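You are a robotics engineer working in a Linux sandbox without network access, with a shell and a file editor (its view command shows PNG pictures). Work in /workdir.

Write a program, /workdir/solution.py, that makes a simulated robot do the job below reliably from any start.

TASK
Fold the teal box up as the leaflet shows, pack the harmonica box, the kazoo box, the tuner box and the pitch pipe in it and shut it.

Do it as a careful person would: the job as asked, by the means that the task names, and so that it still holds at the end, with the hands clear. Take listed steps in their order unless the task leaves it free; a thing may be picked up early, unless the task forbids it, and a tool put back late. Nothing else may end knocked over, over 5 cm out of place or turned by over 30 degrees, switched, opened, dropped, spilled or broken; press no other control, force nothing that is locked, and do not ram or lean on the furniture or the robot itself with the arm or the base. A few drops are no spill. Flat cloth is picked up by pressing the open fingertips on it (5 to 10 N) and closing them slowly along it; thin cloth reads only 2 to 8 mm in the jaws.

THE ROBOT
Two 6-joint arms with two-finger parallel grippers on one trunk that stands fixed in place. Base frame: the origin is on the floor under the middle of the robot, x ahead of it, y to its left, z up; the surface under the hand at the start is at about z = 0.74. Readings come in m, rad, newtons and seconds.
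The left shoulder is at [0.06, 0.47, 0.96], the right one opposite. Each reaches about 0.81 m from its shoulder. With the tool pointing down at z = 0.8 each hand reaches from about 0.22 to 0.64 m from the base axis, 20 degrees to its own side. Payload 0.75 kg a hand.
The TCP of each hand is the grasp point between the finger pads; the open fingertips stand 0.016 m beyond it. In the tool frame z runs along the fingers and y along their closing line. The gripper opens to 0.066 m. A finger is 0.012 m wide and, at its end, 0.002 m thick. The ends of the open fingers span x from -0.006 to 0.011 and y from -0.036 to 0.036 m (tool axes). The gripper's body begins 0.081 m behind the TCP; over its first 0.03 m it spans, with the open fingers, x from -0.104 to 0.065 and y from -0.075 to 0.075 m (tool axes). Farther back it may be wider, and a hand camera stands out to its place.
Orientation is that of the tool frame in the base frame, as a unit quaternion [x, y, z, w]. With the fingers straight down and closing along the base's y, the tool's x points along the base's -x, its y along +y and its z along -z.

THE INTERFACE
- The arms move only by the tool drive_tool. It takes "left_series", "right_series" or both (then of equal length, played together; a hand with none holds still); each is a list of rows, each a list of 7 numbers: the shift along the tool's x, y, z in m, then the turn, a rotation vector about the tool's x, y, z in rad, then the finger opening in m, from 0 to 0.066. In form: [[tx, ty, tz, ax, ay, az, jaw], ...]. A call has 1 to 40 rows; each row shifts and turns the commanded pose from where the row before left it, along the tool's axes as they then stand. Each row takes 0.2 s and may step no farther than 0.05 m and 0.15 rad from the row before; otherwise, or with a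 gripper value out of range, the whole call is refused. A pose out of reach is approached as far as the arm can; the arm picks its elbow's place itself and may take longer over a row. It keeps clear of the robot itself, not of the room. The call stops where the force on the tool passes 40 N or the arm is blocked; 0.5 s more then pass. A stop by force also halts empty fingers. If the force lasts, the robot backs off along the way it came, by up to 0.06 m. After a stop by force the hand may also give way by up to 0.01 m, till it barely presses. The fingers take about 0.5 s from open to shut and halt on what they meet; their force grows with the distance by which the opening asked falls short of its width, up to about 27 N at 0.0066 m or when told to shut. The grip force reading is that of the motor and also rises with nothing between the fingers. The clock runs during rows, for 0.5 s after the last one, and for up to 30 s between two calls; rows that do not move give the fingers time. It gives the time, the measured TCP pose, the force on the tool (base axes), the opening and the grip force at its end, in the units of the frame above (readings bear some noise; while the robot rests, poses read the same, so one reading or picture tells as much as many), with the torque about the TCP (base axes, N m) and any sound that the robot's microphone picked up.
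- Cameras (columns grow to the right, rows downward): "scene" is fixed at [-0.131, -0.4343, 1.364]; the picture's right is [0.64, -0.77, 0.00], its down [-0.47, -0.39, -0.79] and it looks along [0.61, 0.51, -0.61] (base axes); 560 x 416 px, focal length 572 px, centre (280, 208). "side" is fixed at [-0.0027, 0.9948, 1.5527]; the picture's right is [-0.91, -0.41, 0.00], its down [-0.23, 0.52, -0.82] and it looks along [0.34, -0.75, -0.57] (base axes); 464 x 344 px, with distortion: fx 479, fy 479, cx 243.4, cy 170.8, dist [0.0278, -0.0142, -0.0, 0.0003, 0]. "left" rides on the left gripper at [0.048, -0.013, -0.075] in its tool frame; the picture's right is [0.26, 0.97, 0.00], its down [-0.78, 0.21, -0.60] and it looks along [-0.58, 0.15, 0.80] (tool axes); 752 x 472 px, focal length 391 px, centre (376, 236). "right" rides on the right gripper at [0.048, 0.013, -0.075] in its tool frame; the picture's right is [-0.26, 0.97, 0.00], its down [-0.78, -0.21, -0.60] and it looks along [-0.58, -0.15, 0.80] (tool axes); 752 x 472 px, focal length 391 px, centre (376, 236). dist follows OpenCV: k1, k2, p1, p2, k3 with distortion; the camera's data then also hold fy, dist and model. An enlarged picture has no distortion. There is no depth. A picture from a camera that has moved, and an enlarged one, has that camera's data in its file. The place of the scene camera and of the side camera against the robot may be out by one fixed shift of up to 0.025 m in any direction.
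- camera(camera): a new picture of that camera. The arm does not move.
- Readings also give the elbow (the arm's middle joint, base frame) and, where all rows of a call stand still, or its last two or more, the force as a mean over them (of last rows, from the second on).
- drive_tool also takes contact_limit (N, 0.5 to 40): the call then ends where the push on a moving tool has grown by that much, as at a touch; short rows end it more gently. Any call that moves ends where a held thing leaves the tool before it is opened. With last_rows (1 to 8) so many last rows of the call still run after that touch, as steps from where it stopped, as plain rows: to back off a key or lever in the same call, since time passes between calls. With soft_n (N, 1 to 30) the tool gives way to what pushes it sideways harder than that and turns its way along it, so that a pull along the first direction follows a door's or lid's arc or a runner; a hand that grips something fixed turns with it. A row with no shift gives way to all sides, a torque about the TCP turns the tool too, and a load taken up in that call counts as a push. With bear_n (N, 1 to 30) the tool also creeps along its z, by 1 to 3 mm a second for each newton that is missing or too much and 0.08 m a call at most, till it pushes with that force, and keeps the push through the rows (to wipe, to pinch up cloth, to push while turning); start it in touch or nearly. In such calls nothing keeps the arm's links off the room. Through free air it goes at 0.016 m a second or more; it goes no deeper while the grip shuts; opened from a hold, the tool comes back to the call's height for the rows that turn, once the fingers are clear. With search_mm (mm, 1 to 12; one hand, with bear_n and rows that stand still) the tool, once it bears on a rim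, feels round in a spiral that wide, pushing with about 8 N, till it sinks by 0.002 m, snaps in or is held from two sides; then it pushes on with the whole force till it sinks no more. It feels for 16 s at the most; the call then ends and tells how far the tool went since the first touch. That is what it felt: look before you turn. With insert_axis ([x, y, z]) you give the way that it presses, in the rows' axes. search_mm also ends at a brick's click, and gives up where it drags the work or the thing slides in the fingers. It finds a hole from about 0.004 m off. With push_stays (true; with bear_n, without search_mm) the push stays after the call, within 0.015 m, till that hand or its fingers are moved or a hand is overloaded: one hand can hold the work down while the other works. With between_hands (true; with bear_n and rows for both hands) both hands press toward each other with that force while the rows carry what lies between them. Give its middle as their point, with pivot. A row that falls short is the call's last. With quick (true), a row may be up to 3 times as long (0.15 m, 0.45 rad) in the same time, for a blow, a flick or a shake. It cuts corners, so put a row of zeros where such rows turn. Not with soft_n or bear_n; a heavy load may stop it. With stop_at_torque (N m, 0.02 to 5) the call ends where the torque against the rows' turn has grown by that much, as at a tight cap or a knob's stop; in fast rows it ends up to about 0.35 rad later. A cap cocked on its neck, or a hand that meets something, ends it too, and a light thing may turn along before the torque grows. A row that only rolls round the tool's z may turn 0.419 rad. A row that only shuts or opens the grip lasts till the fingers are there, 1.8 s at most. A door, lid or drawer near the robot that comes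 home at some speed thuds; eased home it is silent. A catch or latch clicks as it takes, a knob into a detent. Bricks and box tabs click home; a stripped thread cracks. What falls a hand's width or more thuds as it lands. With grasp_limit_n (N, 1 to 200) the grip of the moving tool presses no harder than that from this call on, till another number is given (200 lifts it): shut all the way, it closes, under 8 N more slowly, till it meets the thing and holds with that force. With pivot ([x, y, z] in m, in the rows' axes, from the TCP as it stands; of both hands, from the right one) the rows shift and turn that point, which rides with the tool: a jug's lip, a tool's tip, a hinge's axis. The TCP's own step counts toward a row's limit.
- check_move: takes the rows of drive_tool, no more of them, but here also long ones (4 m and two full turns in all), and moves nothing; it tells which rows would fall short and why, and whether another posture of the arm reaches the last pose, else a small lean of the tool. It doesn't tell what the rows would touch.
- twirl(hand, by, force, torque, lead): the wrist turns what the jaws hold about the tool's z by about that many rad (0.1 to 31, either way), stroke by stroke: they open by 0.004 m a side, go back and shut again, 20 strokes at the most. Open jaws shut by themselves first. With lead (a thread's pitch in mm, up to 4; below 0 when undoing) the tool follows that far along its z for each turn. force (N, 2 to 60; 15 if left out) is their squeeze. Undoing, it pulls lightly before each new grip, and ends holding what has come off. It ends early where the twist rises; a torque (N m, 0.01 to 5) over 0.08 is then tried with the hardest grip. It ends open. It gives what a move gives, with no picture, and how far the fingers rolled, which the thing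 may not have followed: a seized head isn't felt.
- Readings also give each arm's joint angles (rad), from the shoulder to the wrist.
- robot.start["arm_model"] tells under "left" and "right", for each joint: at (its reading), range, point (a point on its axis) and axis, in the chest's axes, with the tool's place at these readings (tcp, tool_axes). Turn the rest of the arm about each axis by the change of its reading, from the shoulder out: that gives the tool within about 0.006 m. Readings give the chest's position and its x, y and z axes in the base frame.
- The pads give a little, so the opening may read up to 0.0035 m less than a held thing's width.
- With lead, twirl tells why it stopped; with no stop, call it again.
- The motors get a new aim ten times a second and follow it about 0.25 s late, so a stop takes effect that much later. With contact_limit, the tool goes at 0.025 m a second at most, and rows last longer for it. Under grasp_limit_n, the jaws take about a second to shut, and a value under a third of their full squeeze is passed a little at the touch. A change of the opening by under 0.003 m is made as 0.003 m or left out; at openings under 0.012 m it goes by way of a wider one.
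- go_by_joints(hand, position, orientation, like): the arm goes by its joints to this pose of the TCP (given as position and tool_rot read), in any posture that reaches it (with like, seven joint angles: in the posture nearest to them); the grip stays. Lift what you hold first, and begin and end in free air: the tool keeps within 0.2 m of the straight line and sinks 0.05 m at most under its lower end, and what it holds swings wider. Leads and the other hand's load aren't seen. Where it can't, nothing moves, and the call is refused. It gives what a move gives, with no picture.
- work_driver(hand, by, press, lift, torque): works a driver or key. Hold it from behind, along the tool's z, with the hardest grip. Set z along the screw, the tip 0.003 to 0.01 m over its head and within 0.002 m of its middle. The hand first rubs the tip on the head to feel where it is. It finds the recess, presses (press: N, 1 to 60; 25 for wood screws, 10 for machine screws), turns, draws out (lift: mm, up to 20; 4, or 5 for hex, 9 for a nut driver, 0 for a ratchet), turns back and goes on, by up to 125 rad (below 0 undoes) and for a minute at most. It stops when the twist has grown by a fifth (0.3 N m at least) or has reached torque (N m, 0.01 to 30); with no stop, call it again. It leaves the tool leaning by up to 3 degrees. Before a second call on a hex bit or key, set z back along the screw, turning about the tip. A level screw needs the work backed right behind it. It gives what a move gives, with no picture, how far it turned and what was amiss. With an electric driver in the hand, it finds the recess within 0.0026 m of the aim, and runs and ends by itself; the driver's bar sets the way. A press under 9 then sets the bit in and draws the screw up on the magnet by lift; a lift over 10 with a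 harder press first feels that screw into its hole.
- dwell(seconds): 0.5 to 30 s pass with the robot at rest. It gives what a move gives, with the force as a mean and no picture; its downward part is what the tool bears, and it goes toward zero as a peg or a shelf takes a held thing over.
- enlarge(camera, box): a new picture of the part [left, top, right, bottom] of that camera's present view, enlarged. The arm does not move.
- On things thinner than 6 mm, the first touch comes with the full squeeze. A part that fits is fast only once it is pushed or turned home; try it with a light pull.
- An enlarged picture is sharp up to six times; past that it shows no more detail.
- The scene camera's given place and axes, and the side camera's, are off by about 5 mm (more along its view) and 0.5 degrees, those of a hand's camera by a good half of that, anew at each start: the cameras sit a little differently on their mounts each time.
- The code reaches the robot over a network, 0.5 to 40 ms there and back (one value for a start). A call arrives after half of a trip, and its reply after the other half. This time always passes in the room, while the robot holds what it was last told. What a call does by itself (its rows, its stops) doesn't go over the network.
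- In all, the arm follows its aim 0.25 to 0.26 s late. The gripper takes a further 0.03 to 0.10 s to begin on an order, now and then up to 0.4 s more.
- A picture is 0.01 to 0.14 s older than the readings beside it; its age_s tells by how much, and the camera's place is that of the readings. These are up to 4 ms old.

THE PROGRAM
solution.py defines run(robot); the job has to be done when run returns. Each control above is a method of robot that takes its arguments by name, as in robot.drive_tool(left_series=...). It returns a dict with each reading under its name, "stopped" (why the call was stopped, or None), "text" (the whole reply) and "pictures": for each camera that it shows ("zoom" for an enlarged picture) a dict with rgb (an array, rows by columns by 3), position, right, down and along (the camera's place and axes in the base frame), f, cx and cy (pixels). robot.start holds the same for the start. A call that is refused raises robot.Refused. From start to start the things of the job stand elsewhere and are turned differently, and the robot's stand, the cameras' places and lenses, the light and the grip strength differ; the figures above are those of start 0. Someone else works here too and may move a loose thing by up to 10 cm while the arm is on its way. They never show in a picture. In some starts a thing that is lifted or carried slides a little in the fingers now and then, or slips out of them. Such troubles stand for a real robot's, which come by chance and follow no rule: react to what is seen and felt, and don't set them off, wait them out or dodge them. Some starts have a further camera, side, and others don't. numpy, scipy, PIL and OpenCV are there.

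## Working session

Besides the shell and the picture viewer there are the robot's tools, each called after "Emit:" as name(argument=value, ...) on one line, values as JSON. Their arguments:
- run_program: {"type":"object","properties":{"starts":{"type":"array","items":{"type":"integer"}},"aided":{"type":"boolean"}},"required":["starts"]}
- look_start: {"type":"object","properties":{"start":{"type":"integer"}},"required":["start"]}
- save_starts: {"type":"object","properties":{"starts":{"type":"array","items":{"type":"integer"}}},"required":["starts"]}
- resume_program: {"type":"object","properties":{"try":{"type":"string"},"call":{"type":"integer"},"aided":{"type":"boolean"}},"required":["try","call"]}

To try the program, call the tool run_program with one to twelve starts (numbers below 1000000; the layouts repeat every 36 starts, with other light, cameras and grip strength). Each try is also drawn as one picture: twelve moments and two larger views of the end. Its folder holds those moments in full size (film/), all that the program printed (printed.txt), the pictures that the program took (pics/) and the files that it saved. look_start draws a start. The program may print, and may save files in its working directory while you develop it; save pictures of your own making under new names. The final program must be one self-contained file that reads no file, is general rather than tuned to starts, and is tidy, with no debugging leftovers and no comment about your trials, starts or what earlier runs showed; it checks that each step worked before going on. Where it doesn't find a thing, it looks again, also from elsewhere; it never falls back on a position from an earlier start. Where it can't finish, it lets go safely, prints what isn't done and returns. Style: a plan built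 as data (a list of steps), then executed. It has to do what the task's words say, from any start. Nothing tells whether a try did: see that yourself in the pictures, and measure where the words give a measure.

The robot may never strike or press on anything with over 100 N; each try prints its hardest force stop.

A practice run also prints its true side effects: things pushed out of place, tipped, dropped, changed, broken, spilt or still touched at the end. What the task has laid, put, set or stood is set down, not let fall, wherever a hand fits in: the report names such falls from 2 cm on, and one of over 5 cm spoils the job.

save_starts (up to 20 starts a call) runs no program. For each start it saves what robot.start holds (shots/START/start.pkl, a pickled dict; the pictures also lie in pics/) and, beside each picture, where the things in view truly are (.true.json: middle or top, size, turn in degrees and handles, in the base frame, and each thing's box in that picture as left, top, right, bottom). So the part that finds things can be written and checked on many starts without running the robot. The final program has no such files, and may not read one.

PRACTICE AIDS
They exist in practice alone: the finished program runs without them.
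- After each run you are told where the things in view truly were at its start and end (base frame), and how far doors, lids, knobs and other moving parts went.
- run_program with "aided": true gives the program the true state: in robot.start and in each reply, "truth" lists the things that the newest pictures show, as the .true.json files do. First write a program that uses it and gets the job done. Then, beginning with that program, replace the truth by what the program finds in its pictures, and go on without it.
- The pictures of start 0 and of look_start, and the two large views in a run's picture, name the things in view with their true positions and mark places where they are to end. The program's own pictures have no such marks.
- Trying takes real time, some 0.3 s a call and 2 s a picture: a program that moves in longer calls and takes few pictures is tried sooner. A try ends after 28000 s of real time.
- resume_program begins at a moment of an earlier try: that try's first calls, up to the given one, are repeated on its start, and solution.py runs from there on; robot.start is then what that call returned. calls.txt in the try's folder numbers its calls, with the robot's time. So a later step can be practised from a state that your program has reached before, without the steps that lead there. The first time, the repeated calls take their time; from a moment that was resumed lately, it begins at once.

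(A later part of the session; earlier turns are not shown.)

```bash
cd /workdir && sed -n 830,1205p job.py
```

```text
    def under(wall, radius, push=0):
        P = box.at(10, 76.5 + radius * cos(wall), 1.5 + radius * sin(wall))
        return P - R @ [-0.005, 0, 0.016], R, 0, box.R @ [0, -push * sin(wall), push * cos(wall)]

    def lift():
        y, held = back_section(0, 0, flap, 22, 0)[0], max(flap, 58)
        job.go('left', fork.mark(0, -y, 90, -25, 50))
        fork.move(fork.mark(0, -y, 55, -25, 50))
        job.settle('left')
        fork.move(fork.mark(0, 3 - y, 22, -25, 50))
        fork.move(on(0, 0, held, 0), on(0, 0, held, 0), grasp_limit_n=200)
        keys = [(0, 0, held), (22, 8, flap), (62, 6, flap - 10), (24, 0, flap)]
        fork.move(*[on(*key, 0) for key in between(keys[:3], 6)], holding=True)
        job.state('  lifted', 'gap %.1f' % job.gap('left'))  #D
        fork.move(*[on(*key, 0) for key in between(keys[2:], 6)], on(24, 0, flap, 45), on(24, 0, flap, 45), on(24, 0, flap, 45, 70))
        job.state('  lowered')  #D

    pin(job, box, 10)
    if back_section(job.angle('back wall'), job.angle('lid'), 0, 0)[1] < 50:
        lift()
    job.go('left', under(32, 270))
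    job.move('left', under(12, 215), under(12, 170))
    job.move('left', *[under(*key) for key in between([(12, 170, 0), (50, 170, 2), (96, 168, 2)], 6)])
    job.state('  upright')  #D
    job.move('left', *[under(*key) for key in between([(96, 168, 2), (30, 170, 0)], 8)], under(30, 240))
    job.park('left')
    unpin(job)
    job.stir()
    job.tell('right', (0, 60, 30), 130, *BACK_OPEN)
    job.inspect('right', (0, 60, 30), 'back wall', 'lid', height=130)
    if job.angle('back wall') < 15:
        job.park('right')
        for sx in SIDE:
            sweep_ear(job, sx, 88)
        raise Failed('the back wall has not risen')


def shut_lid(job):
    """The left hand brings the lid over; the right one bends the flap in and presses the lid home."""
    job.inspect('right', (0, 60, 30), 'back wall', 'lid', height=130)
    job.park('right')
    box, wall, lid, flap, x = job.box, job.angle('back wall') - 8, job.angle('lid'), job.angle('lid flap'), -20
    R, across = box.R @ Rx(40) @ DOWN, np.array([cos(40), sin(40)])

    def left(P, push=(0, 0, 0), pace=None, tilt=40, jaw=0.06):
        Q = box.R @ Rx(-tilt) @ Rz(90) @ DOWN
        return tcp(box.at(*P), Q), Q, jaw, box.R @ push, pace

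    def on_lid(wall, lid, clear=0):
        a = wall + lid
        tilt = np.interp(a, [100, 140], [55, 48])
        spot = back_section(wall, lid, 0, -28, 1.5 + 5 * abs(cos(a - tilt)) + clear)
        return left((38, *spot), 2 * np.array([0, -sin(a), cos(a)]), None, tilt, 0)

    def right(middle, push=(0, 0)):
        return tcp(box.at(x, *middle), R), R, 0.031, box.R @ [0, *push]

    def astride(lid, bent, inward=0, down=0, clear=0):
        return right(back_section(90, lid, bent, 19) + 16.5 * across + clear * np.array([-sin(40), cos(40)]), (inward, -down))

    def tuck(keys, more=0):
        job.both(*zip(*[(left((x, 82 - more, 42), (0, -key[2], 0)), astride(*key)) for key in between(keys, 4)]))
        job.state('  tuck', 'left %.1f miss %s' % (box.local(job.tip('left'))[1], (1000 * box.R.T @ (job.arm['right'].target()[0] - job.arm['right'].pose()[0])).round(1)))  #D
        return 1000 * (job.arm['right'].pose()[0] - job.arm['right'].target()[0])[2]

    def pressing(y, z, gap, down):
        Q = box.R @ Rx(22) @ DOWN
        return tcp(box.at(x, y, z), Q, 1, gap / 1000), Q, gap / 1000, -down * UP, 0.005

    def bring_over():
        pin(job, box, 20)
        start = on_lid(wall, lid)
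        job.go('left', (start[0] + box.R @ [0, 0.05, 0.09], *start[1:3]))
        job.move('left', (start[0] + box.R @ [0, 0.03, 0],), start)
        keys = [(wall, lid), (max(wall, 60), lid + 4), (90, min(lid + 10, 53)), (90, 53)]
        job.move('left', *[on_lid(*key) for key in between(keys, 5)])
        job.state('  over')  #D
        job.move('right', STILL, (job.arm['right'].target()[0] + box.R @ [0, -0.04, 0.025],), right((-130, 130)), astride(54, flap, clear=18))
        job.settle('right')
        job.move('right', astride(54, flap), astride(55, flap + 8, 0, 1), astride(56, flap + 16, 1, 2))
        job.state('  both')  #D
        job.move('left', on_lid(90, 54, 20), left((35, 70, 140)), left((20, 110, 80)), left((x, 100, 42)))

    def tuck_flap():
        tuck([(56, flap + 16, 1, 2), (60, 92, 4, 3), (66, 118, 6, 3)])
        more = np.clip(box.local(job.tip('left'))[1] - 83, 0, 8)
        for _ in range(3):
            if tuck([(66, 118, 6, 3), (76, 114, 6, 3), (81, 104, 5, 3)], more) < 5:
                break
            more += 3
            tuck([(78, 110, 5, 3), (66, 118, 6, 2)], more)
        job.both([left((x, 82, 42))], [pressing(-37, 75, 31, 2), pressing(-38, 75, 46, 2), *[pressing(-39, 75, 62, 2)] * 2])
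        job.state('  opened')  #D

    tucked = wall + lid > 152
    if tucked:
        job.go('left', left((x, 110, 110)))
        job.move('left', left((x, 100, 42)))
    else:
        job.expect(LID_AJAR[1])
        bring_over()
    job.settle('left')
    job.move('left', left((x, 82, 42), pace=0.006))
    job.state('  behind')  #D
    if tucked:
        job.go('right', pressing(-39, 100, 62, 0))
    else:
        tuck_flap()
    job.both([left((x, 82, 42), pace=0.001), left((x, 79, 42), (0, -2, 0), 0.001)], [pressing(-42, 51, 62, 8)])
    job.state('  pressed', 'tip %s' % box.local(job.tip('right', 1)).round(1))  #D
    job.move('left', left((x, 100, 42)), left((0, 110, 100)))
    job.rise('right', 0.06)
    job.park('left', 'right')
    job.stir()
    job.expect({'left lid wing': (91, 3), 'right lid wing': (91, 3)})
    job.tell('left', (0, 20, 50), 200, LID_SHUT, *LID_AJAR)
    job.park('left')
    job.inspect('right', (0, 0, 30), 'lid', height=180)
    job.park('right')
    if job.angle('back wall') + job.angle('lid') < 175:
        raise Failed('the lid stands open')


# ---- the goods ----

# Width, length and height (mm), the colour to go by, the place in the box, how far the hand may lean there,
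# and how far before its middle the thing is gripped.
GOODS = {'harmonica box': ((34, 108, 23), hue_score(0, 18), (53, 5), 33, 8),
         'kazoo box': ((30, 100, 22), hue_score(57, 14), (7, 5), 33, 8),
         'tuner box': ((44, 62, 22), hue_score(220, 22), (-46, 31), 33, 17),
         'pitch pipe': ((48, 48, 19), metal_score, (-46, -30), 18, 0)}


def in_box(job, p):
    return (np.abs(job.box.local(p)[:2]) < [96, 76]).all()


def resting_at(job, p, yaw):
    """The frame of a thing that lies at p: on the board, in the box or on the table."""
    return Frame(p, yaw, TABLE + (0.003 if in_box(job, p) else 0.008 * (overlap(job, p[None]) > -5)))


def spot_good(job, name, views, near, radius, turns, cell):
    """Where a thing is in the views, or None."""
    size, score = GOODS[name][:2]
    solid, yaws = near.solid(*size), np.arange(-turns, turns + 1, 1500 * cell)
    if size[0] == size[1]:
        solid, yaws = near.all([(24 * cos(a), 24 * sin(a), size[2]) for a in range(0, 360, 15)]), [0]
    for view in views:
        for ground in (job.board.solid(300, 130, 8), job.box.solid(190, 150, 45)):
            view.paint(view.coloured_ground, ground, 1)
        view.paint(view.open, job.box.sub(0, -73, 0).solid(197, 10, 51), 0, 7)
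    shift, yaw, merit = match(views, [solid], score, near.at(0, 0, size[2]), radius, yaws, cell)
    found = resting_at(job, near.p + shift, near.yaw + yaw)
    job.report_good(name, found, merit, cell)  #D
    return found if merit > 0.3 else None


def find_good(job, name):
    """Look over the board and round about it, then closely at the thing."""
    size = GOODS[name][0]
    for wide in (0, 1, 2):
        if wide or not job.goods.get(name):
            spots = [job.board.at(x, y) for x in (-90, 90) for y in ((-90, 90) if wide else (0,))] + [job.box.p] * (wide > 0)
            views = []
            for P in spots:
                job.gaze('right', P, 190 + 30 * wide, job.heading('right', P) + 50 * (wide > 1), -5)
                views.append(job.view('right'))
            middle = resting_at(job, job.board.p + (job.box.p - job.board.p) * 0.3 * (wide > 0), 0)
            found = [spot_good(job, name, some, middle, 0.2 + 0.07 * wide, 90, 0.004) for some in [views] + [[view] for view in views]]
            job.goods[name] = next((F for F in found if F), None)
        for _ in range(3):
            near = job.goods[name]
            if near is None:
                break
            heading = job.heading('right', near.p)
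            near = Frame(near.p, heading - 90 if size[0] == size[1] else (near.yaw - heading + 160) % 180 - 160 + heading, near.p[2])
            job.gaze('right', near.at(0, 0, size[2]), 105, near.yaw + 90, -10)
            view = job.view('right')
            found = spot_good(job, name, [view], near, 0.12, 90, 0.004)
            job.goods[name] = found = found and spot_good(job, name, [view], found, 0.012, 9, 0.001)
            if found and np.linalg.norm(found.p - near.p) < 0.02 and abs(found.yaw - near.yaw) < 20:
                return found
    raise Failed('cannot find the ' + name)


def astride_good(F, tilt, z=0, gap=0, pace=None):
    R = F.R @ Rx(tilt) @ Rz(90) @ DOWN
    return tcp(F.at(0, 0, 8 + z), R), R, min(66, gap) / 1000, None, pace


def over_wall(F):
    return 78 - 1000 * (F.p[2] - TABLE)


def least_tilt(job, F, spare=0.018):
    return next((tilt for tilt in range(0, 46, 3)
                 if job.can('right', [astride_good(F, tilt, z) for z in (0, over_wall(F))], spare)), 90)


def grip_for(job, here):
    """The most upright grip that reaches a thing, turned against it if need be; gives its frame and tilt."""
    toward = np.sign(job.heading('right', here.p) - 90 - here.yaw)
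    for spare in (0.018, 0.01, 0.003):
        for skew, most in ((0, 30), (10, 33), (20, 45), (27, 45)):
            grip = here.sub(0, 0, toward * skew)
            tilt = least_tilt(job, grip, spare)
            if tilt <= most:
                return grip, tilt
    return None, 90


def take(job, size, grip, tilt, misses):
    """Grip a thing and lift it; tells whether it is held. After a miss the fingers keep closer to it."""
    wide = size[0] + (14 if in_box(job, grip.p) else (26, 14, 8)[misses % 3])
    job.go('right', astride_good(grip, tilt, over_wall(grip), wide))
    job.move('right', astride_good(grip, tilt, 25, wide))
    job.settle('right')
    job.move('right', astride_good(grip, tilt, 0, wide, 0.012))
    if grip.local(job.tip('right'))[2] < size[2] - 5:
        job.move('right', *[astride_good(grip, tilt)] * 2, grasp_limit_n=200)
        job.state('  gripped', 'tilt %d gap %.1f grip %.0f' % (tilt, job.gap('right'), job.last['right_grip_force']))  #D
        if 15 < job.gap('right') < size[0] + 6:
            job.move('right', astride_good(grip, tilt, over_wall(grip)), holding=True)
            return job.gap('right') > 15
    job.move('right', astride_good(grip, tilt, 4, wide), astride_good(grip, tilt, over_wall(grip), wide))
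    return False


def set_down(job, there, tilt):
    """Lower what is held and let go of it, unless it is lost on the way."""
    job.move('right', astride_good(there, tilt, 28), holding=True)
    job.settle('right')
    job.move('right', astride_good(there, tilt, 5, 0, 0.012), astride_good(there, tilt, 0, 0, 0.003), holding=True)
    loose = job.gap('right') + 7
    job.move('right', *[astride_good(there, tilt, 0, loose)] * 2, astride_good(there, tilt, 25, loose, 0.012),
             astride_good(there, tilt, over_wall(there) + 10, loose))


def place_in_box(job, name):
    there = job.box.sub(*GOODS[name][2], 0)
    return Frame(there.p, there.yaw, TABLE + 0.003)


def lies_right(job, name, found):
    size, there = GOODS[name][0], place_in_box(job, name)
    off, turned = there.local(found.p), abs((found.yaw - there.yaw + 90) % 180 - 90) * (size[0] != size[1])
    room = min(10, GOODS[name][2][1] - size[1] / 2 + 59)
    return abs(off[0]) + size[1] / 2 * sin(turned) < 13 and -room < off[1] < 18


def stays_put(job):
    """Whether the left camera, posted behind the lid, still finds the box where it was."""
    before = job.box
    job.stir(0.002)
    return job.look('left') and np.linalg.norm(job.box.p - before.p) < 0.02


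def pack(job, name):
    """Bring a thing to its place in the box; tells whether it got there.

    One that lies far away is first set down where another one lay. One that is hemmed in is left till the others are gone."""
    (size, _, _, steepest, before), misses = GOODS[name], 0
    job.inspect('left', (0, 80, 30), height=220, heading=-90)
    for attempt in range(6):
        here = find_good(job, name)
        if lies_right(job, name, here) or (attempt > 2 and in_box(job, here.p)):
            return True
        grip, tilt = grip_for(job, here.sub(0, -before, 0))
        if grip is None:
            if in_box(job, here.p):
                return True
            raise Failed('the %s is out of reach' % name)
        there = place_in_box(job, name).sub(0, -before, 0)
        needed = min(least_tilt(job, there), max(steepest, least_tilt(job, there, 0.004)))
        if needed > steepest + 9:
            raise Failed('the box is out of reach')
        stages = [F for F in job.cleared if least_tilt(job, F) < tilt - 6]
        direct = tilt <= steepest + 6 or attempt > 1 or not stages
        if not direct:
            there = min(stages, key=lambda F: least_tilt(job, F)).sub(0, -before, 0)
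        if not take(job, size, grip, max(tilt, needed - 4) if direct else tilt, misses):
            misses += 1
            continue
        tilt = max(needed, min(tilt, steepest)) if direct else tilt
        job.travel('right', astride_good(there, tilt, over_wall(there)), holding=True)
        if job.gap('right') < 15:
            job.goods[name] = resting_at(job, job.tip('right'), here.yaw)
            continue
        if direct and not stays_put(job):
            job.go('right', astride_good(grip, tilt, over_wall(grip)))
            set_down(job, grip, tilt)
            raise Failed('the box is not where it was')
        set_down(job, there, tilt)
        job.goods[name] = there.sub(0, before, 0)
        if direct and not in_box(job, here.p):
            job.cleared.append(here)
    return False


def check_goods(job):
    job.inspect('right', (0, 0, 20), height=130)
    view = job.view('right')
    for name in GOODS:
        found = spot_good(job, name, [view], place_in_box(job, name), 0.06, 90, 0.003)
        if not (found and in_box(job, found.p)) and not pack(job, name):
            raise Failed('the %s does not get into the box' % name)
    job.park('left')


# What is done, where the box has to stand for it, and how.
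PLAN = [
    ('find the blank', None, find_blank),
    ('sight the left hand', None, calibrate, 'left'),
    ('sight the right hand', None, calibrate, 'right'),
    ('find the board', None, find_board),
    ('raise the left side', None, raise_side, -1),
    ('raise the right side', FOR_SIDE, raise_side, 1),
    ('turn the left front ear in', FOR_EARS, swing_ear, -1),
    ('turn the right front ear in', FOR_EARS, swing_ear, 1),
    ('bend the inner wall', None, bend_inner_wall),
    ('raise the front wall and roll the inner wall over', FOR_FRONT, close_front),
    ('press the tabs home', None, seat_tabs),
    ('turn the left back ear in', FOR_LID, sweep_ear, -1),
    ('turn the right back ear in', None, sweep_ear, 1),
    ('fold the left wing', None, fold_wing, -1),
    ('fold the right wing', None, fold_wing, 1),
    ('fold the flap', None, fold_flap),
    ('raise the back wall', FOR_PACKING, raise_back),
    *[('pack the ' + name, STILL_THERE, pack, name) for name in GOODS],
    ('see that all is packed', STILL_THERE, check_goods),
    ('shut the lid', STILL_THERE, shut_lid)]
TRIES = 4


def let_go(job):
    """Open the hands a little, lift them clear and park them."""
    for hand in HANDS:
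        try:
            if np.linalg.norm(job.arm[hand].pose()[0] - PARK[hand][0]) > 0.03:
                job.sync(hand)
                job.play({hand: [(job.arm[hand].goal, min(OPEN, job.gap(hand) / 1000 + 0.016), np.zeros(3))] * 2})
                job.rise(hand, max(0.01, TABLE + 0.15 - job.tip(hand)[2]))
                job.park(hand)
        except (Failed, Unreachable, job.robot.Refused) as trouble:
            print('The %s hand cannot go to its parking place: %s' % (hand, trouble))


def carry_out(job, place, step, *args):
    """Do one step; when it fails, clear the hands, find the box anew and try again."""
    for attempt in range(TRIES):
        try:
            if attempt and job.board:
                job.stir(0.008)
                job.inspect('left', (0, -20, 20), height=170)
                job.park('left')
            if place:
                carry(job, *place)
            return step(job, *args)
        except (Failed, Unreachable, job.robot.Refused) as trouble:
            job.trouble(trouble)  #D
            let_go(job)
            if attempt == TRIES - 1:
                raise Failed(trouble)


def run(robot):
    job = Job(robot)
    for k, (what, place, step, *args) in enumerate(PLAN):
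        try:
            carry_out(job, place, step, *args)
        except Failed as trouble:
            print('Could not %s: %s. Not done: %s.' % (what, trouble, '; '.join(entry[0] for entry in PLAN[k:])))
            return
    print('The box is folded, packed and shut.')
```

```bash
cd /workdir && cat see.py dev.py exp.py
```

```text
import cv2
from scipy.spatial import ConvexHull

TABLE = 0.74


def rectangle(x0, x1, y0, y1):
    return [(x0, y0), (x1, y0), (x1, y1), (x0, y1)]


def mirrored(outline):
    return [(-x, y) for x, y in outline[::-1]]


def blank():
    """The panels of the blank: parent, a point of the crease, its axis and convex outlines (mm, in the flat)."""
    tab = [(38.3, -181.3), (68.3, -181.3), (71.3, -178.3), (35.3, -178.3)]
    panels = {
        'floor': (None, (0, 0), (1, 0), [rectangle(-96.5, 96.5, -76.5, 76.5)]),
        'front wall': ('floor', (0, -76.5), (-1, 0), [rectangle(-98.5, 98.5, -124.6, -76.5)]),
        'wall top': ('front wall', (0, -124.6), (-1, 0), [rectangle(-94, 94, -131.5, -124.6)]),
        'inner wall': ('wall top', (0, -131.5), (-1, 0),
                       [[(-91, -178.3), (91, -178.3), (94, -131.5), (-94, -131.5)], tab, mirrored(tab)]),
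        'back wall': ('floor', (0, 76.5), (1, 0), [rectangle(-96.7, 96.7, 76.5, 124.5)]),
        'lid': ('back wall', (0, 124.5), (1, 0), [rectangle(-93, 93, 124.5, 267.5)]),
        'lid flap': ('lid', (0, 267.5), (1, 0), [[(-87.3, 267.5), (87.3, 267.5), (75.5, 307.3), (-75.5, 307.3)]])}
    for side, sx in (('left ', -1), ('right ', 1)):
        on = mirrored if sx < 0 else list
        panels[side + 'side'] = ('floor', (96.5 * sx, 0), (0, -sx), [on(rectangle(96.5, 145, -74, 74))])
        panels[side + 'front ear'] = (side + 'side', (0, -73.3), (-1, 0),
                                      [on([(100.3, -133.2), (132.7, -133.2), (143, -113.3), (143, -73.3), (100.3, -73.3)])])
        panels[side + 'back ear'] = (side + 'side', (0, 73.3), (1, 0),
                                     [on([(100.3, 73.3), (143, 73.3), (143, 108.2), (132.7, 128.2), (100.3, 128.2)])])
        panels[side + 'lid wing'] = ('lid', (92.5 * sx, 0), (0, -sx),
                                     [on([(93, 131), (100, 133.5), (108, 138.5), (115.5, 146), (123, 157), (132, 176),
                                          (132, 245.5), (93, 261)])])
    return panels


PANELS = blank()
CREASES = list(PANELS)[1:]
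SEEN_CREASES = [name for name in CREASES if name != 'wall top']


class Piece:
    """A convex piece of card: its bounding planes and points along its outline, in the flat."""

    def __init__(self, panel, outline):
        self.panel = panel
        corners = np.array(outline, float) / 1000
        sides = np.roll(corners, -1, 0) - corners
        lengths = np.linalg.norm(sides, axis=1)
        out = np.c_[sides[:, 1] / lengths, -sides[:, 0] / lengths, 0 * lengths]
        self.corners = np.array([(x, y, z) for x, y in corners for z in (0, 0.003)])
        self.normals = np.vstack([out, UP, -UP])
        self.levels = np.r_[(out[:, :2] * corners).sum(1), 0.003, 0]
        self.beyond = np.c_[corners + sides / 2, 0.0015 + 0 * lengths] + 0.0045 * out
        self.cut = np.zeros(len(self.normals), bool)
        spots = [(i, s) for i, length in enumerate(lengths) for s in np.linspace(0.003, length - 0.003, int(length / 0.005))]
        self.edge = np.repeat([i for i, s in spots], 2)
        self.points = np.array([np.r_[corners[i] + sides[i] * s / lengths[i], z] for i, s in spots for z in (0, 0.003)])

    def holds(self, points):
        return (points @ self.normals.T < self.levels).all(1)


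PIECES = [Piece(name, outline) for name, panel in PANELS.items() for outline in panel[3]]
for _piece in PIECES:
    _piece.cut[:-2] = ~np.any([other.holds(_piece.beyond) for other in PIECES], 0)


def unfold(place, angles):
    """Pose of every panel, and the twists of the creases, for a place (x, y, yaw) and crease angles."""
    poses, twists = {'floor': (turn(place[2] * UP), np.r_[place[:2], TABLE])}, []
    for name, angle in zip(CREASES, angles):
        parent, point, axis, _ = PANELS[name]
        (R, t), point, axis = poses[parent], np.r_[point, 1.5] / 1000, np.r_[axis, 0.0]
        r = turn(axis * angle)
        poses[name] = R @ r, t + R @ (point - r @ point)
        twists.append(twist(R @ axis, R @ point + t))
    return poses, np.array(twists)


def twist(axis, point):
    return np.r_[np.cross(point, axis), axis]


def hangs_on(name):
    return [] if name == 'floor' else [CREASES.index(name)] + hangs_on(PANELS[name][0])


def first_hit(eye, rays, poses):
    """For each ray the piece that it meets first (-1 for none), and whether it ends on anything but teal."""
    near, which, bare = np.full(len(rays), np.inf), np.full(len(rays), -1), np.ones(len(rays), bool)
    for k, piece in enumerate(PIECES):
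        R, t = poses[piece.panel]
        rate = rays @ R @ piece.normals.T + 1e-12
        s = (piece.levels - piece.normals @ (R.T @ (eye - t))) / rate
        entry = np.where(rate < 0, s, -np.inf)
        hit = (entry.max(1) < np.where(rate > 0, s, np.inf).min(1)) & (entry.max(1) > 0) & (entry.max(1) < near)
        near[hit], which[hit], bare[hit] = entry[hit].max(1), k, piece.cut[entry[hit].argmax(1)]
    return which, bare


FINGER = np.array([(x, y, z) for xs, ys, z in (((-4, 8), (-0.5, 3), 17.5), ((-25, 24), (4, 30), -50)) for x in xs for y in ys]) / 1000

GRIPPER = [np.array([(x, y, z) for xs, width, z in part for x in xs for y in (-width, width)]) / 1000
           for part in ((((-5, 9), 10, 17), ((-27, 30), 42, -70)), (((-25, 70), 75, -68), ((-40, 70), 75, -110)))]


class View:
    """A picture with even colours, and the place from which it was taken."""

    def __init__(self, picture, gain):
        self.rgb = cv2.GaussianBlur(picture['rgb'].astype(np.float32) * gain, (0, 0), 0.7)
        self.f, self.centre = picture['f'], np.array([picture['cx'], picture['cy']]) - 0.5
        self.eye = np.array(picture['position'], float)
        self.R = Rot.from_matrix(np.column_stack([picture['right'], picture['down'], picture['along']])).as_matrix()
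        self.open = np.ones(self.rgb.shape[:2], np.float32)
        self.coloured_ground = 0 * self.open
        red, green, blue = cv2.split(self.rgb)
        self.teal = np.minimum(green, 1.15 * blue) - red - 2 * np.maximum(blue - 1.15 * green, 0)
        self.teal_share = self.teal / (green + 14)

    def ride(self, p, R, gap):
        """Note how the camera sits on the tool, and blank out the fingers."""
        self.mount = R.T @ (self.eye - p), R.T @ self.R
        for sign in (1, -1):
            self.paint(self.open, ((FINGER + [0, gap / 2, 0]) * [1, sign, 1]) @ R.T + p, 0, 25)

    def hide(self, p, R):
        """Blank out the other hand."""
        for solid in (part @ R.T + p for part in GRIPPER):
            if self.pixels(solid)[1].min() > 0.02:
                self.paint(self.open, solid, 0, 5)

    def paint(self, image, solid, value, rim=1):
        outline = cv2.convexHull(self.pixels(solid)[0].astype(np.int32))
        cv2.fillConvexPoly(image, outline, value)
        cv2.polylines(image, [outline], True, 0, rim)

    def pixels(self, points):
        local = (points - self.eye) @ self.R
        depth = np.maximum(local[..., 2], 0.004)
        return local[..., :2] / depth[..., None] * self.f + self.centre, depth

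    def rays(self, pixels):
        return np.c_[(pixels - self.centre) / self.f, np.ones(len(pixels))] @ self.R.T

    def read(self, image, pixels):
        if pixels.size == 0:
            return np.zeros(pixels.shape[:2])
        return cv2.remap(image, pixels.astype(np.float32), None, cv2.INTER_LINEAR)

    def colours(self):
        """Hue in degrees, how surely there is a colour at all, and brightness against that of the table."""
        hue, saturation, value = cv2.split(cv2.cvtColor(self.rgb, cv2.COLOR_RGB2HSV))
        light = np.percentile(value[(saturation < 0.25) & (self.open > 0)], 75)
        return hue, np.clip((saturation * value - 9) / 14, 0, 1), value / light

    def outline(self, poses):
        """Points of the box where teal should give way to something else in this picture, with normals that way."""
        rows = []
        for k, piece in enumerate(PIECES):
            R, t = poses[piece.panel]
            rows.append(np.c_[piece.points @ R.T + t, np.cross(UP, piece.normals[piece.edge]) @ R.T, 20 * k + piece.edge])
        rows = np.vstack(rows)
        at, depth = self.pixels(rows[:, :3])
        normal = (self.pixels(rows[:, :3] + 1e-4 * rows[:, 3:6])[0] - at) @ [[0, 1], [-1, 0]]
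        normal /= np.linalg.norm(normal, axis=1)[:, None] + 1e-12
        across = at + np.array([-2.7, -0.7, 0.7, 2.7])[:, None, None] * normal
        keep = (depth > 0.05) & (self.read(self.open, across).min(0) > 0.99)
        rows, at, depth, normal = (a[keep] for a in (rows, at, depth, normal))
        hit, bare = (a.reshape(4, -1) for a in first_hit(self.eye, self.rays(across[:, keep].reshape(-1, 2)), poses))
        line = rows[:, 6].astype(int)
        keep = (bare[0] == bare[1]) & (bare[1] != bare[2]) & (bare[2] == bare[3]) & (hit[1:3] == line // 20).any(0)
        normal[bare[0]] *= -1
        return tuple(a[keep] for a in (rows[:, :3], line, at, depth, normal))

    def crossings(self, at, normal, reach):
        """Up to four places along each normal, nearest first, where teal ends."""
        steps = np.arange(-reach - 4, reach + 4.5, 0.5)
        line = at[:, None] + steps[:, None] * normal[:, None]
        amount, share, seen = (self.read(image, line) for image in (self.teal, self.teal_share, self.open))
        teal = share > 0.22
        i, k = np.nonzero(teal[:, 3:-12] & teal[:, 7:-8] & ~teal[:, 8:-7] & (seen[:, :-15] > 0.99) & (seen[:, 15:] > 0.99))
        near = amount[i[:, None], k[:, None] + np.arange(2, 13)]
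        high, low = near[:, :4].max(1, initial=0), np.maximum(near[:, 6:].min(1, initial=255), -10)
        near = np.minimum.accumulate(np.where(np.arange(11) < near[:, :4].argmax(1)[:, None], high[:, None], near), 1)
        level = (high + low)[:, None] / 2
        where = steps[k + 2] + 0.5 * np.clip((near[:, :-1] - level) / (near[:, :-1] - near[:, 1:] + 1e-6), 0, 1).sum(1)
        found = np.full((len(at), 4), 1e3)
        count = np.zeros(len(at), int)
        for j in np.argsort(np.abs(where)):
            if count[i[j]] < 4 and high[j] - low[j] > 12:
                found[i[j], count[i[j]]] = where[j]
                count[i[j]] += 1
        return found


def match(views, solids, score, middle, radius, yaws, cell):
    """Where near a middle, and how turned, convex solids best cover the pixels of a score; gives shift, turn and merit."""
    size = max(np.linalg.norm((solid - middle)[:, :2], axis=1).max() for solid in solids) + 0.02
    size += max((solid[:, 2] - middle[2]).max() for solid in solids)
    half, n = int(size / cell), int(radius / cell)
    grid = np.arange(-half - n, half + n + 1) * cell
    plane = middle + np.stack(np.broadcast_arrays(grid[None], grid[:, None], 0), -1)
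    total, area = np.zeros((len(yaws), 2 * n + 1, 2 * n + 1)), 0
    for view in views:
        flat = view.read(score(view) * view.open, view.pixels(plane)[0])
        for k, yaw in enumerate(yaws):
            shape = np.zeros((2 * half + 1,) * 2, np.uint8)
            for solid in solids:
                rays = (solid - middle) @ Rz(yaw).T + middle - view.eye
                spots = view.eye + rays * ((middle[2] - view.eye[2]) / np.minimum(rays[:, 2], -0.01))[:, None]
                cv2.fillConvexPoly(shape, cv2.convexHull(np.int32(16 * (half + (spots - middle)[:, :2] / cell))), 1, shift=4)
            rim = cv2.dilate(shape, np.ones((7, 7))) - shape
            total[k] += cv2.matchTemplate(flat, np.float32(shape) - 0.5 * np.float32(rim), cv2.TM_CCORR)
        area += shape.sum()
    k, row, column = np.unravel_index(total.argmax(), total.shape)
    return cell * np.array([column - n, row - n, 0]), yaws[k], total.max() / area


def teal_score(view):
    return np.clip((view.teal_share - 0.15) * 10, -0.3, 1)


def hue_score(middle, width):
    def score(view):
        hue, sure, _ = view.colours()
        no_glare = np.clip(10 * (0.82 - view.rgb.min(2) / (view.rgb.max(2) + 1)), 0, 1)
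        return np.float32(sure * np.where(np.abs((hue - middle + 180) % 360 - 180) < width, 1, -no_glare))
    return score


def metal_score(view):
    """Black, or without colour over a coloured ground, since the pitch pipe may glare."""
    _, sure, light = view.colours()
    return np.float32((1 - sure) * np.clip(3.2 - 4 * light, view.coloured_ground, 1) - sure)


def board_score(view):
    hue, sure, light = view.colours()
    wood = np.where((hue > 27) & (hue < 44), 1, np.where(view.teal_share > 0.1, -1, 0.6))
    return np.float32(np.clip(5 * light - 2, 0, 1) * (sure * wood + sure - 1))


class Belief:
    """What is known of both arms' errors, of the box's place and of its creases, with the uncertainty of it all."""
    ARM = {'left': slice(0, 12), 'right': slice(12, 24)}
    PLACE, ANGLES, SLACK = np.arange(24, 27), np.arange(27, 41), np.arange(41, 47)
    PLAY = np.repeat([0.0005, 0.0015], 3)

    def __init__(self):
        self.x = np.zeros(47)
        arm = [0.012] * 3 + [0.04] * 3 + [0.003] * 3 + [0.005] * 3
        self.P = np.diag(np.r_[arm, arm, 0.03, 0.03, 0.1, [0.002] * 14, self.PLAY] ** 2)

    def loosen(self, index, spread):
        self.P[index, index] += np.square(spread)

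    @staticmethod
    def index(crease):
        """Where a crease's angle is kept. The wall top is too narrow to see, so its angle counts to the inner wall."""
        return Belief.ANGLES[[CREASES.index(name) for name in ['wall top'] * (crease == 'inner wall') + [crease]]]

    def unsure(self, crease):
        return doubt(self.P, crease)

    def spread(self, crease):
        k = self.index(crease)
        return np.sqrt(self.P[np.ix_(k, k)].sum())

    def expect(self, crease, angle, spread):
        k = self.index(crease)
        self.reset(k, angle / len(k), 0.002)
        self.P[np.ix_(k, k)] += (spread / len(k)) ** 2

    def solids(self, x):
        poses = unfold(x[self.PLACE], x[self.ANGLES])[0]
        return [piece.corners @ poses[piece.panel][0].T + poses[piece.panel][1] for piece in PIECES]

    def place_camera(self, view, arm, x):
        """Set the view's camera by the state x; gives the twists by which the state moves it."""
        own, slack = x[self.ARM[arm.name]], x[self.SLACK]
        p, R, axes, points = arm.chain(view.joints + own[:6])
        view.eye = p + R @ (view.mount[0] + own[6:9] + slack[:3])
        view.R = R @ turn(own[9:] + slack[3:]) @ view.mount[1]
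        loose = [np.r_[axis, 0, 0, 0] for axis in R.T] + [twist(axis, view.eye) for axis in R.T]
        twists = np.zeros((47, 6))
        twists[self.ARM[arm.name]] = [twist(*joint) for joint in zip(axes, points)] + loose
        twists[self.SLACK] = loose
        return twists

    def compare(self, view, arm, x, reach):
        """Offsets of the picture's edges from the box's outline, their spread, and how the state changes them."""
        twists = -self.place_camera(view, arm, x)
        poses, twists[self.ANGLES] = unfold(x[self.PLACE], x[self.ANGLES])
        twists[self.PLACE] = [np.eye(6)[0], np.eye(6)[1], twist(UP, poses['floor'][1])]
        points, line, at, depth, normal = view.outline(poses)
        pull = np.c_[normal * view.f, -(normal * (at - view.centre)).sum(1)] / depth[:, None] @ view.R.T
        J = np.c_[pull, np.cross(points, pull)] @ twists.T
        piece = line // 20
        J[:, self.ANGLES] *= MOVED_BY[piece]
        noise = np.hypot(0.5, 0.0003 * view.f / depth)
        return view.crossings(at, normal, reach), J, noise, np.sqrt(1 + np.bincount(line)[line] / 3), piece, at

    def fit(self, view, arm, x, widest):
        """Refine x on the picture; gives the state, its covariance, and which outline points found their edge."""
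        prior = np.linalg.inv(self.P)
        for width in [w for w in (24, 12, 6, 3) if w < widest] + [1.5, 1.2]:
            found, J, noise, shared, piece, at = self.compare(view, arm, x, 3 * width + 2)
            scale = np.maximum(np.minimum(width, np.sqrt(((J @ self.P) * J).sum(1))), 1.3 * noise)
            step, information = np.zeros(47), prior
            for _ in range(6):
                offset = np.take_along_axis(found, np.abs(found - (J @ step)[:, None]).argmin(1)[:, None], 1)[:, 0]
                miss = np.abs(offset - J @ step) / scale
                weight = (miss < 4) / (1 + miss ** 2) ** 2 / (np.maximum(noise, scale / 3) * shared) ** 2
                information = prior + J.T @ (J * weight[:, None])
                step = np.linalg.solve(information, J.T @ (weight * offset) + prior @ (self.x - x))
            x = x + step
        return Fit(x, np.linalg.inv(information), np.abs(offset - J @ step) < 2.5 * noise, piece, at)

    def accept(self, fit):
        self.x, self.P = fit.x.copy(), fit.P.copy()
        self.reset(self.SLACK, 0, self.PLAY)

    def reset(self, index, value, spread):
        self.x[index], self.P[index], self.P[:, index] = value, 0, 0
        self.loosen(index, spread)


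class Fit:
    """A state fitted to a picture, and which points of the outline found their edge."""

    def __init__(self, x, P, found, piece, at):
        self.x, self.P, self.found, self.piece, self.at = x, P, found, piece, at
        self.merit = 2 * found.sum() - len(found)
        self.good = found.sum() >= max(25, 0.6 * len(found))

    def own(self, crease):
        return self.found[MOVED_BY[self.piece, CREASES.index(crease)]]

    def shows(self, crease, least):
        own = self.own(crease)
        return own.sum() >= max(least, 0.65 * len(own)) and not doubt(self.P, crease)


def doubt(P, crease):
    k = Belief.index(crease)
    return P[np.ix_(k, k)].sum() > np.radians(3.5) ** 2


MOVED_BY = np.array([np.isin(np.arange(14), hangs_on(piece.panel)) for piece in PIECES])


def even_gain(rgb):
    """Gains that make the grey table top grey."""
    pixels = rgb.reshape(-1, 3)[::7].astype(np.float32)
    pixels = pixels[(pixels.min(1) > 0.72 * pixels.max(1)) & (pixels.max(1) > 70) & (pixels.max(1) < 245)]
    grey = np.median(pixels / pixels.mean(1)[:, None], 0)
    return np.float32(1 / grey)
import pickle,os,traceback,time
_P=dict(kv.split('=') for kv in os.environ.get('PAR','').split())
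def PAR(k,v): return float(_P.get(k,v))
LOG=open('log.txt','w')
def log(*a):
    print(*[np.round(x,3) if isinstance(x,(np.ndarray,float,np.floating)) else x for x in a],file=LOG); LOG.flush()
SH={'left side':'LS','right side':'RS','front wall':'FW','back wall':'BW','left front ear':'LF','right front ear':'RF','left back ear':'LB','right back ear':'RB','wall top':'WT','inner wall':'IW','lid':'LID','lid flap':'FL','left lid wing':'LW','right lid wing':'RW'}
RESCUE=False
class Dev(Job):
    def __init__(s,robot):
        s.truth={}; s.cur=set(); s.seen={}; s.n=0; s.local=getattr(robot,'local',False) is True; s.rec=[]
        Job.__init__(s,robot)
    def note(s,r):
        for t in r.get('truth',[]): s.truth[t['name']]=t
        if 'truth' in r: s.cur={t['name'] for t in r['truth']}
        if r.get('pictures'): s.pics=r['pictures']
        if r['stopped']: log('   STOP',r['stopped'][:110])
        for l in r['text'].split('\n'):
            if l.startswith(('heard','TOUCH','CLICK')): log('   SOUND',l[:120])
        return Job.note(s,r)
    def cam(s,c):
        if not s.local: s.view(c)
    def view(s,c):
        v=Job.view(s,c); s.n+=1
        if s.local:
            v.crossings=lambda at,normal,reach:np.zeros((len(at),4)); return v
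        s.rec.append(dict(camera=c,reply={k:x for k,x in s.last.items() if k not in('pictures','text')},picture={k:x for k,x in s.pics[c].items() if k!='rgb'},x=s.belief.x.copy(),P=s.belief.P.astype(np.float32)))
        return v
    def dump(s):
        if not s.local: pickle.dump(dict(rec=s.rec,gain=s.gain,start={k:x for k,x in s.robot.start.items() if k!='pictures'}),open('rec.pkl','wb'))
    def true_x(s):
        x=s.belief.x.copy()
        if 'teal box' in s.cur: t=s.truth['teal box']; x[24:27]=[*t['centre'][:2],np.radians(t['yaw'])]
        for k,n in enumerate(CREASES):
            if 'teal box '+n in s.cur: x[27+k]=np.radians(s.truth['teal box '+n]['now'])
        return x
    def state(s,tag,extra=''):
        o=[]
        if 'teal box' in s.truth:
            t=s.truth['teal box']; at=np.array([t['centre'][0]*1000,t['centre'][1]*1000,t['yaw']])
            if np.abs(at-s.seen.get('at',0)).max()>2: s.seen['at']=at; o.append('box %d,%d,%d'%tuple(at))
            if t['tilt']: o.append('tilt%d'%t['tilt'])
        for k,v in SH.items():
            if 'teal box '+k in s.truth:
                a=s.truth['teal box '+k]['now']
                if abs(a-s.seen.get(v,0))>2.5: s.seen[v]=a; o.append('%s=%.0f'%(v,a))
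        log('%.0f'%s.last['clock'],tag,*o,extra)
    def felt(s,h): a=s.arm[h]; return '%s F%s miss%s'%(h[0],np.round(s.box.R.T@s.last[h+'_ft_force']).astype(int),np.round(1000*s.box.R.T@(a.pose()[0]-a.target()[0])).astype(int))
    def snap(s):
        if 'RESUME' in globals():
            for c in s.gain:
                if c not in HANDS:
                    v=s.first[c]; u=v.pixels(s.box.at(0,-50,30))[0]; w=v.f*0.15/v.pixels(s.box.at(0,-50,30))[1]
                    s.note(s.robot.enlarge(camera=c,box=[int(max(0,u[0]-w)),int(max(0,u[1]-w*.75)),int(u[0]+w),int(u[1]+w*.75)]))
    def trouble(s,e): s.state('TROUBLE',' | '.join('%s:%d'%(f.name,f.lineno) for f in traceback.extract_tb(e.__traceback__)[1:])+' '+repr(e)[:300])
    def tell(s,*a):
        Job.tell(s,*a)
        if s.local: s.belief.x=s.true_x()
    def look(s,hand,*creases):
        if s.local: s.belief.x=s.true_x()
        ok=Job.look(s,hand,*creases); view,fit=s.shown
        if s.local: s.belief.x=s.true_x(); s.belief.x[:24]=0; s.arm['left'].offset=s.arm['right'].offset=np.zeros(6)
        else: s.rec[-1].update(creases=creases,ok=ok)
        d=s.true_x()-s.belief.x if 'teal box' in s.cur else 0*fit.x; e=-np.degrees(d[27:41]); e[2]+=e[1]; e[1]=0; sd=np.degrees(np.sqrt(np.diag(fit.P))[27:41])
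        arm=s.arm[hand]; G=np.zeros((3,47)); G[:,Belief.ARM[hand].start:Belief.ARM[hand].start+6]=arm.jacobian(arm.q)[2][:3]; G[:2,24:26]=-np.eye(2)
        s.state('look%d %s%s %d/%d'%(s.n,hand[0],'' if ok else ' BAD' if not fit.good else ' UNSEEN',fit.found.sum(),len(fit.found)),
            '| '+' '.join('%s=%.0f~%.1f'%(SH[c],s.angle(c),sd[CREASES.index(c)]) for c in creases)+' sd%.1f'%(1000*np.sqrt(np.diag(G@fit.P@G.T).max()))+
            (' err %.0f,%.0f,%.0f '%(-1000*d[24],-1000*d[25],-np.degrees(d[26]))+' '.join('%s%+.0f'%(SH[c],x) for c,x in zip(CREASES,e) if abs(x)>(2 if c in creases else 6)) if 'teal box' in s.cur and not s.local else ''))
        if RESCUE and ok and not s.local and 'teal box' in s.cur and s.last['clock']>60:
            for c in creases:
                k=CREASES.index(c)
                if abs(e[k])>7: log('   RESCUE',c); s.expect(c,s.angle(c)-e[k],2)
        return ok
    def report_board(s):
        if 'goods board' in s.truth:
            t=s.truth['goods board']; log('board at',s.board.p[:2],s.board.yaw,'err',1000*(s.board.p[:2]-t['centre'][:2]),(s.board.yaw-t['yaw'])%180-90)
    def report_good(s,name,F,merit,cell):
        t=s.truth.get(name)
        log('   spot%d %s cell %d merit %.2f'%(s.n,name,cell*1000,merit),*(('err',(1000*(F.p[:2]-t['centre'][:2])).round(0),round((F.yaw-t['yaw'])%180-90),'z',t['centre'][2],'tilt',t['tilt']) if t else (F.p,F.yaw)))
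_find_board,_spot_good=find_board,spot_good
def local_board(job):
    t=job.truth['goods board']; job.board=Frame(t['centre'],t['yaw']+90)
    for x in (-70,70): job.gaze('right',job.board.at(x,0),190,tilt=-5)
    job.park('right'); job.report_board(); job.edge=min(job.board.solid(300,130,8)[:,0].min(),job.box.all(footprint(job))[:,0].min())
def spot_good(job,name,views,near,*a):
    if not job.local: return _spot_good(job,name,views,near,*a)
    t=job.truth[name]; return resting_at(job,np.array(t['centre']),near.yaw if 'pipe' in name else near.yaw+(t['yaw']-near.yaw)%180-90)
def run(robot):
    job,plan=resume(robot) if 'RESUME' in globals() else (Dev(robot),list(enumerate(PLAN)))
    if job.local and 'setup' in globals(): plan=setup(job,plan)
    try:
        for k,(what,place,step,*args) in [p for p in plan if p[0]<=PAR('last',LAST)]:
            if job.local and step is find_board: step=local_board
            job.seen.clear(); job.state('== %d %s'%(k,what))
            carry_out(job,place,step,*args); job.dump()
        job.seen.clear(); job.state('== END')
    except Exception as e:
        log('FAILED',' | '.join('%s:%d'%(f.name,f.lineno) for f in traceback.extract_tb(e.__traceback__)),repr(e)[:400]); job.seen.clear(); job.state('== END')
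    job.dump()
    for h in HANDS: log(h,1000*job.belief.x[Belief.ARM[h]].round(4))
LAST=99
if "first" in _P: TRIES=int(PAR("tries",1))
def setup(job,plan):
    first=int(PAR('first',0))
    if not first: return plan
    f={}
    if first>5: f.update(LS=PAR('S',81),RS=PAR('S',81)+2,LB=-7,RB=-10)
    if first>7: f.update(LF=77,RF=77)
    if first>10: f.update(LS=(90,82),RS=(90,82),LF=(90,77),RF=(90,77),FW=(90,45),WT=(90,50),IW=(90,55))
    if first>12: f.update(LB=87,RB=87)
    if first>15: f.update(LW=91,RW=91,FL=52)
    if first>16: f.update(BW=33)
    f.update({k:PAR(k,0) for k in('BW','LID','LB','RB') if k in _P})
    if 'FW' in _P: f.update(FW=PAR('FW',0),WT=PAR('WT',0),IW=PAR('IW',0))
    if first>10: job.robot.latch()
    job.robot.setfold(**f); job.note(job.robot.reply()); job.belief.x=job.true_x(); job.park('right','left'); local_board(job); job.robot.trace=int(PAR('trace',0))
    return [p for p in plan if first<=p[0] and p[0] not in eval(_P.get('skip','[]'))]
```

```bash
cd /workdir && for s in 40 49 18; do echo "#### $s"; awk '/== 9 /{f=1} f{print} /== 10 |TROUBLE/{if(f&&++n>=1) exit}' runs/054_start$s/log.txt | cut -c1-200 | head -50; done
```

```text
#### 40
526 == 9 raise the front wall and roll the inner wall over box 370,204,-1 LS=81 RS=80 LF=77 RF=77 LB=-6 WT=6 IW=11 
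    place [0.375 0.195] 0 cost 0 slack [59, 58]
531 look41 l 104/107 | LS=81~0.2 sd0.7 err 4,-1,-0 
543 look42 l 103/104 box 372,195,0 | LS=81~0.3 sd1.2 err 4,-2,-1 
548 look43 l 170/183 | FW=-0~0.3 IW=18~1.1 sd0.9 err 4,-2,-0 
559   bears left z 6.2 push 23 F [ 3. -4. 21.]
568   up 13,37 FW=14 WT=23 IW=31 r F[ 0 -2 -8] miss[4 2 7]
570   up 42,36 FW=44 IW=27 r F[ -6 -13   3] miss[4 0 3]
571   up 16,20 FW=19 WT=10 IW=14 r F[1 3 4] miss[0 0 1]
576   up 41,36 FW=51 WT=14 IW=19 r F[ -7 -15   3] miss[3 1 2]
578   up 88,36 LS=76 RS=76 FW=92 LF=96 RF=96 WT=17 IW=22 r F[ -5 -12   7] miss[4 1 1]
580   up 87,55 LF=105 RF=104 WT=22 IW=27 r F[ -5 -10   9] miss[2 0 2]
582   up 84,84 WT=38 IW=32 r F[-1 -6 16] miss[2 0 6]
590 look44 l 30/33 IW=26 |  sd2.8 err 8,2,-0 IW+37 LS+9 LF-14 RS+6 RF-14
591   freed r F[1 3 0] miss[1 1 4]
596   above WT=35 r F[1 1 0] miss[1 1 5]
598   taken LS=81 RS=81 WT=42 IW=42 gap 37.0 l F[ 3 -3 11] miss[0 2 5] r F[ 1  3 -1] miss[ 2 -1  4]
606   eased LF=102 IW=52 gap 36.3
610   down box 373,198,0 LS=85 RS=85 LF=92 RF=92 IW=105 z 30.2
610   curl gap 26.3
611   low IW=112 z 16.8
614   curl WT=58 IW=121 gap 8.9
616   seat gap 13.7 z 16.8
622 look45 r 213/219 box 372,201,0 |  sd1.3 err 6,-1,-1 
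631   bears LS=88 RS=88 right z 54.5 push 24 F [ 7. 15. 30.]
631   pinned r F[ 7 15 30] miss[-1  0  0]
632   seat WT=66 IW=113 gap 14.1 z 14.8
646 look46 r 221/226 WT=61 IW=119 |  sd1.3 err 5,-0,-0 
653   bears box 373,204,1 right z 54.1 push 24 F [-1. -2. 26.]
653   pinned r F[-1 -2 26] miss[ 0 -2 -1]
655   seat box 371,200,2 WT=75 IW=105 gap 14.8 z 12.8
668 look47 r 219/222 tilt1 WT=67 IW=113 |  sd1.2 err 6,-1,-0 
676   bears right z 53.2 push 24 F [ 6. 13. 28.]
676   pinned r F[ 6 13 28] miss[ 0 -2 -1]
678   seat WT=70 IW=110 gap 14.8 z 10.1
    tell [np.int64(-52), np.int64(-60), np.int64(64), np.int64(35)]
695 look49 l 216/297 box 373,197,1 LS=82 RS=82 FW=54 LF=82 RF=82 WT=42 IW=68 | FW=43~3.1 sd1.9 err 5,4,-0 FW-11 IW-62
695 TROUBLE close_front:1392 Failed('the inner wall is not in its slots')
#### 49
533 == 9 raise the front wall and roll the inner wall over box 376,195,0 LS=82 RS=84 LF=76 RF=76 LB=-10 RB=-8 WT=14 IW=5 
    place [0.375 0.195] 0 cost 0 slack [59, 58]
538 look41 l 114/117 | LS=83~0.2 sd0.6 err -5,2,0 
543 look42 l 178/214 | FW=-0~0.3 IW=20~0.4 sd0.8 err -4,2,0 
553   bears left z 6.1 push 23 F [ 0. -4. 19.]
563   up 13,38 FW=10 WT=38 IW=19 r F[-1 -4 -7] miss[ 6 -2  7]
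564   up 42,37 FW=39 r F[ -8 -15   2] miss[ 7 -3  0]
566   up 16,21 FW=16 WT=18 IW=7 r F[1 1 5] miss[ 0 -2 -2]
571   up 41,37 LS=80 RS=80 FW=48 WT=27 IW=11 r F[ -4 -12   4] miss[5 2 4]
573   up 88,37 LS=77 FW=90 LF=93 RF=93 r F[ -5 -11   6] miss[4 0 3]
575   up 87,55 LF=97 RF=97 WT=32 IW=15 r F[ -5 -10  10] miss[3 1 4]
577   up 84,84 IW=29 r F[-4 -7 17] miss[ 3  2 11]
585 look43 l 33/37 LS=82 FW=86 LF=90 RF=90 WT=50 IW=37 |  sd2.6 err -5,1,0 IW+13
587   freed r F[1 0 0] miss[0 1 4]
590   above r F[0 1 0] miss[0 2 4]
592   taken RS=83 LF=93 RF=93 WT=54 IW=43 gap 37.0 l F[-1  2  7] miss[1 1 0] r F[1 0 0] miss[0 1 4]
600   eased FW=90 gap 35.0
603   down box 374,204,0 LS=89 RS=89 LF=90 RF=90 WT=88 IW=74 z 14.4
603   curl gap 22.6
605   low box 380,196,2 WT=82 IW=81 z 10.7
608   curl WT=68 IW=112 gap 8.9
610   seat WT=74 IW=106 gap 14.4 z 11.2
616 look44 r 228/235 box 380,199,0 |  sd0.9 err -3,1,0 
616 TROUBLE close_front:1387 | curl_inner_wall:1357 | pin:1415 | bear:856 | go:833 | travel:260 | play:221 Unreachable('right hand would fall short: row 5 (row 5: the arm would meet the other arm; sho
#### 18
514 == 9 raise the front wall and roll the inner wall over box 369,201,1 LS=81 RS=85 LF=76 RF=77 LB=-8 RB=-11 WT=16 
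    place [0.375 0.195] 0 cost 0 slack [59, 58]
519 look41 l 142/145 | LS=81~0.2 sd0.6 err -1,-1,0 
532 look42 l 118/122 box 376,194,0 | LS=81~0.3 sd1.2 err -0,-0,0 
536 look43 l 183/199 | FW=0~0.3 IW=16~1.1 sd0.8 err 0,-0,0 
545   bears left z 6.0 push 23 F [ 3. -3. 21.]
554   up 14,35 FW=13 WT=38 IW=10 r F[ 1  0 -7] miss[1 1 2]
556   up 42,34 FW=39 r F[ -7 -15   3] miss[ 4 -2  0]
558   up 16,18 FW=16 WT=19 IW=2 r F[2 3 4] miss[1 0 1]
564   up 41,34 RS=82 FW=46 WT=28 IW=5 r F[ -7 -14   4] miss[2 0 1]
566   up 88,34 LS=77 RS=79 FW=91 LF=96 RF=95 r F[ -7 -12   8] miss[ 1 -1  0]
568   up 87,55 LF=101 RF=103 WT=40 IW=8 r F[ -6 -11  11] miss[0 0 2]
570   up 84,84 LS=91 RS=91 FW=85 LF=94 RF=93 WT=95 r F[-2 -2 11] miss[-5 -2 -4]
578 look44 l 41/41 LF=89 RF=89 WT=92 |  sd2.3 err 0,-1,0 
579   freed r F[1 5 0] miss[1 1 4]
584   above WT=89 r F[1 3 1] miss[-1  1  4]
586   taken LF=92 RF=92 gap 36.5 l F[ 7 -8  5] miss[-3  0 -4] r F[3 3 0] miss[0 1 5]
593   eased FW=88 WT=92 gap 34.4
   STOP stopped in row 15 (left hand): the held thing left the tool; the commanded pose is now the measured one
598   down box 374,201,0 WT=87 IW=74 z 16.1
598   curl gap 21.7
599   low box 384,191,2 tilt1 LS=88 WT=77 IW=92 z 18.0
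602   curl WT=71 IW=109 gap 8.7
604   seat WT=78 IW=102 gap 14.3 z 13.8
610 look45 r 221/229 |  sd1.3 err 0,0,0 
610 TROUBLE close_front:1387 | curl_inner_wall:1357 | pin:1415 | bear:856 | go:833 | travel:260 | play:221 Unreachable('right hand would fall short: row 4, 5 (row 4: the arm would meet the other arm; 
```

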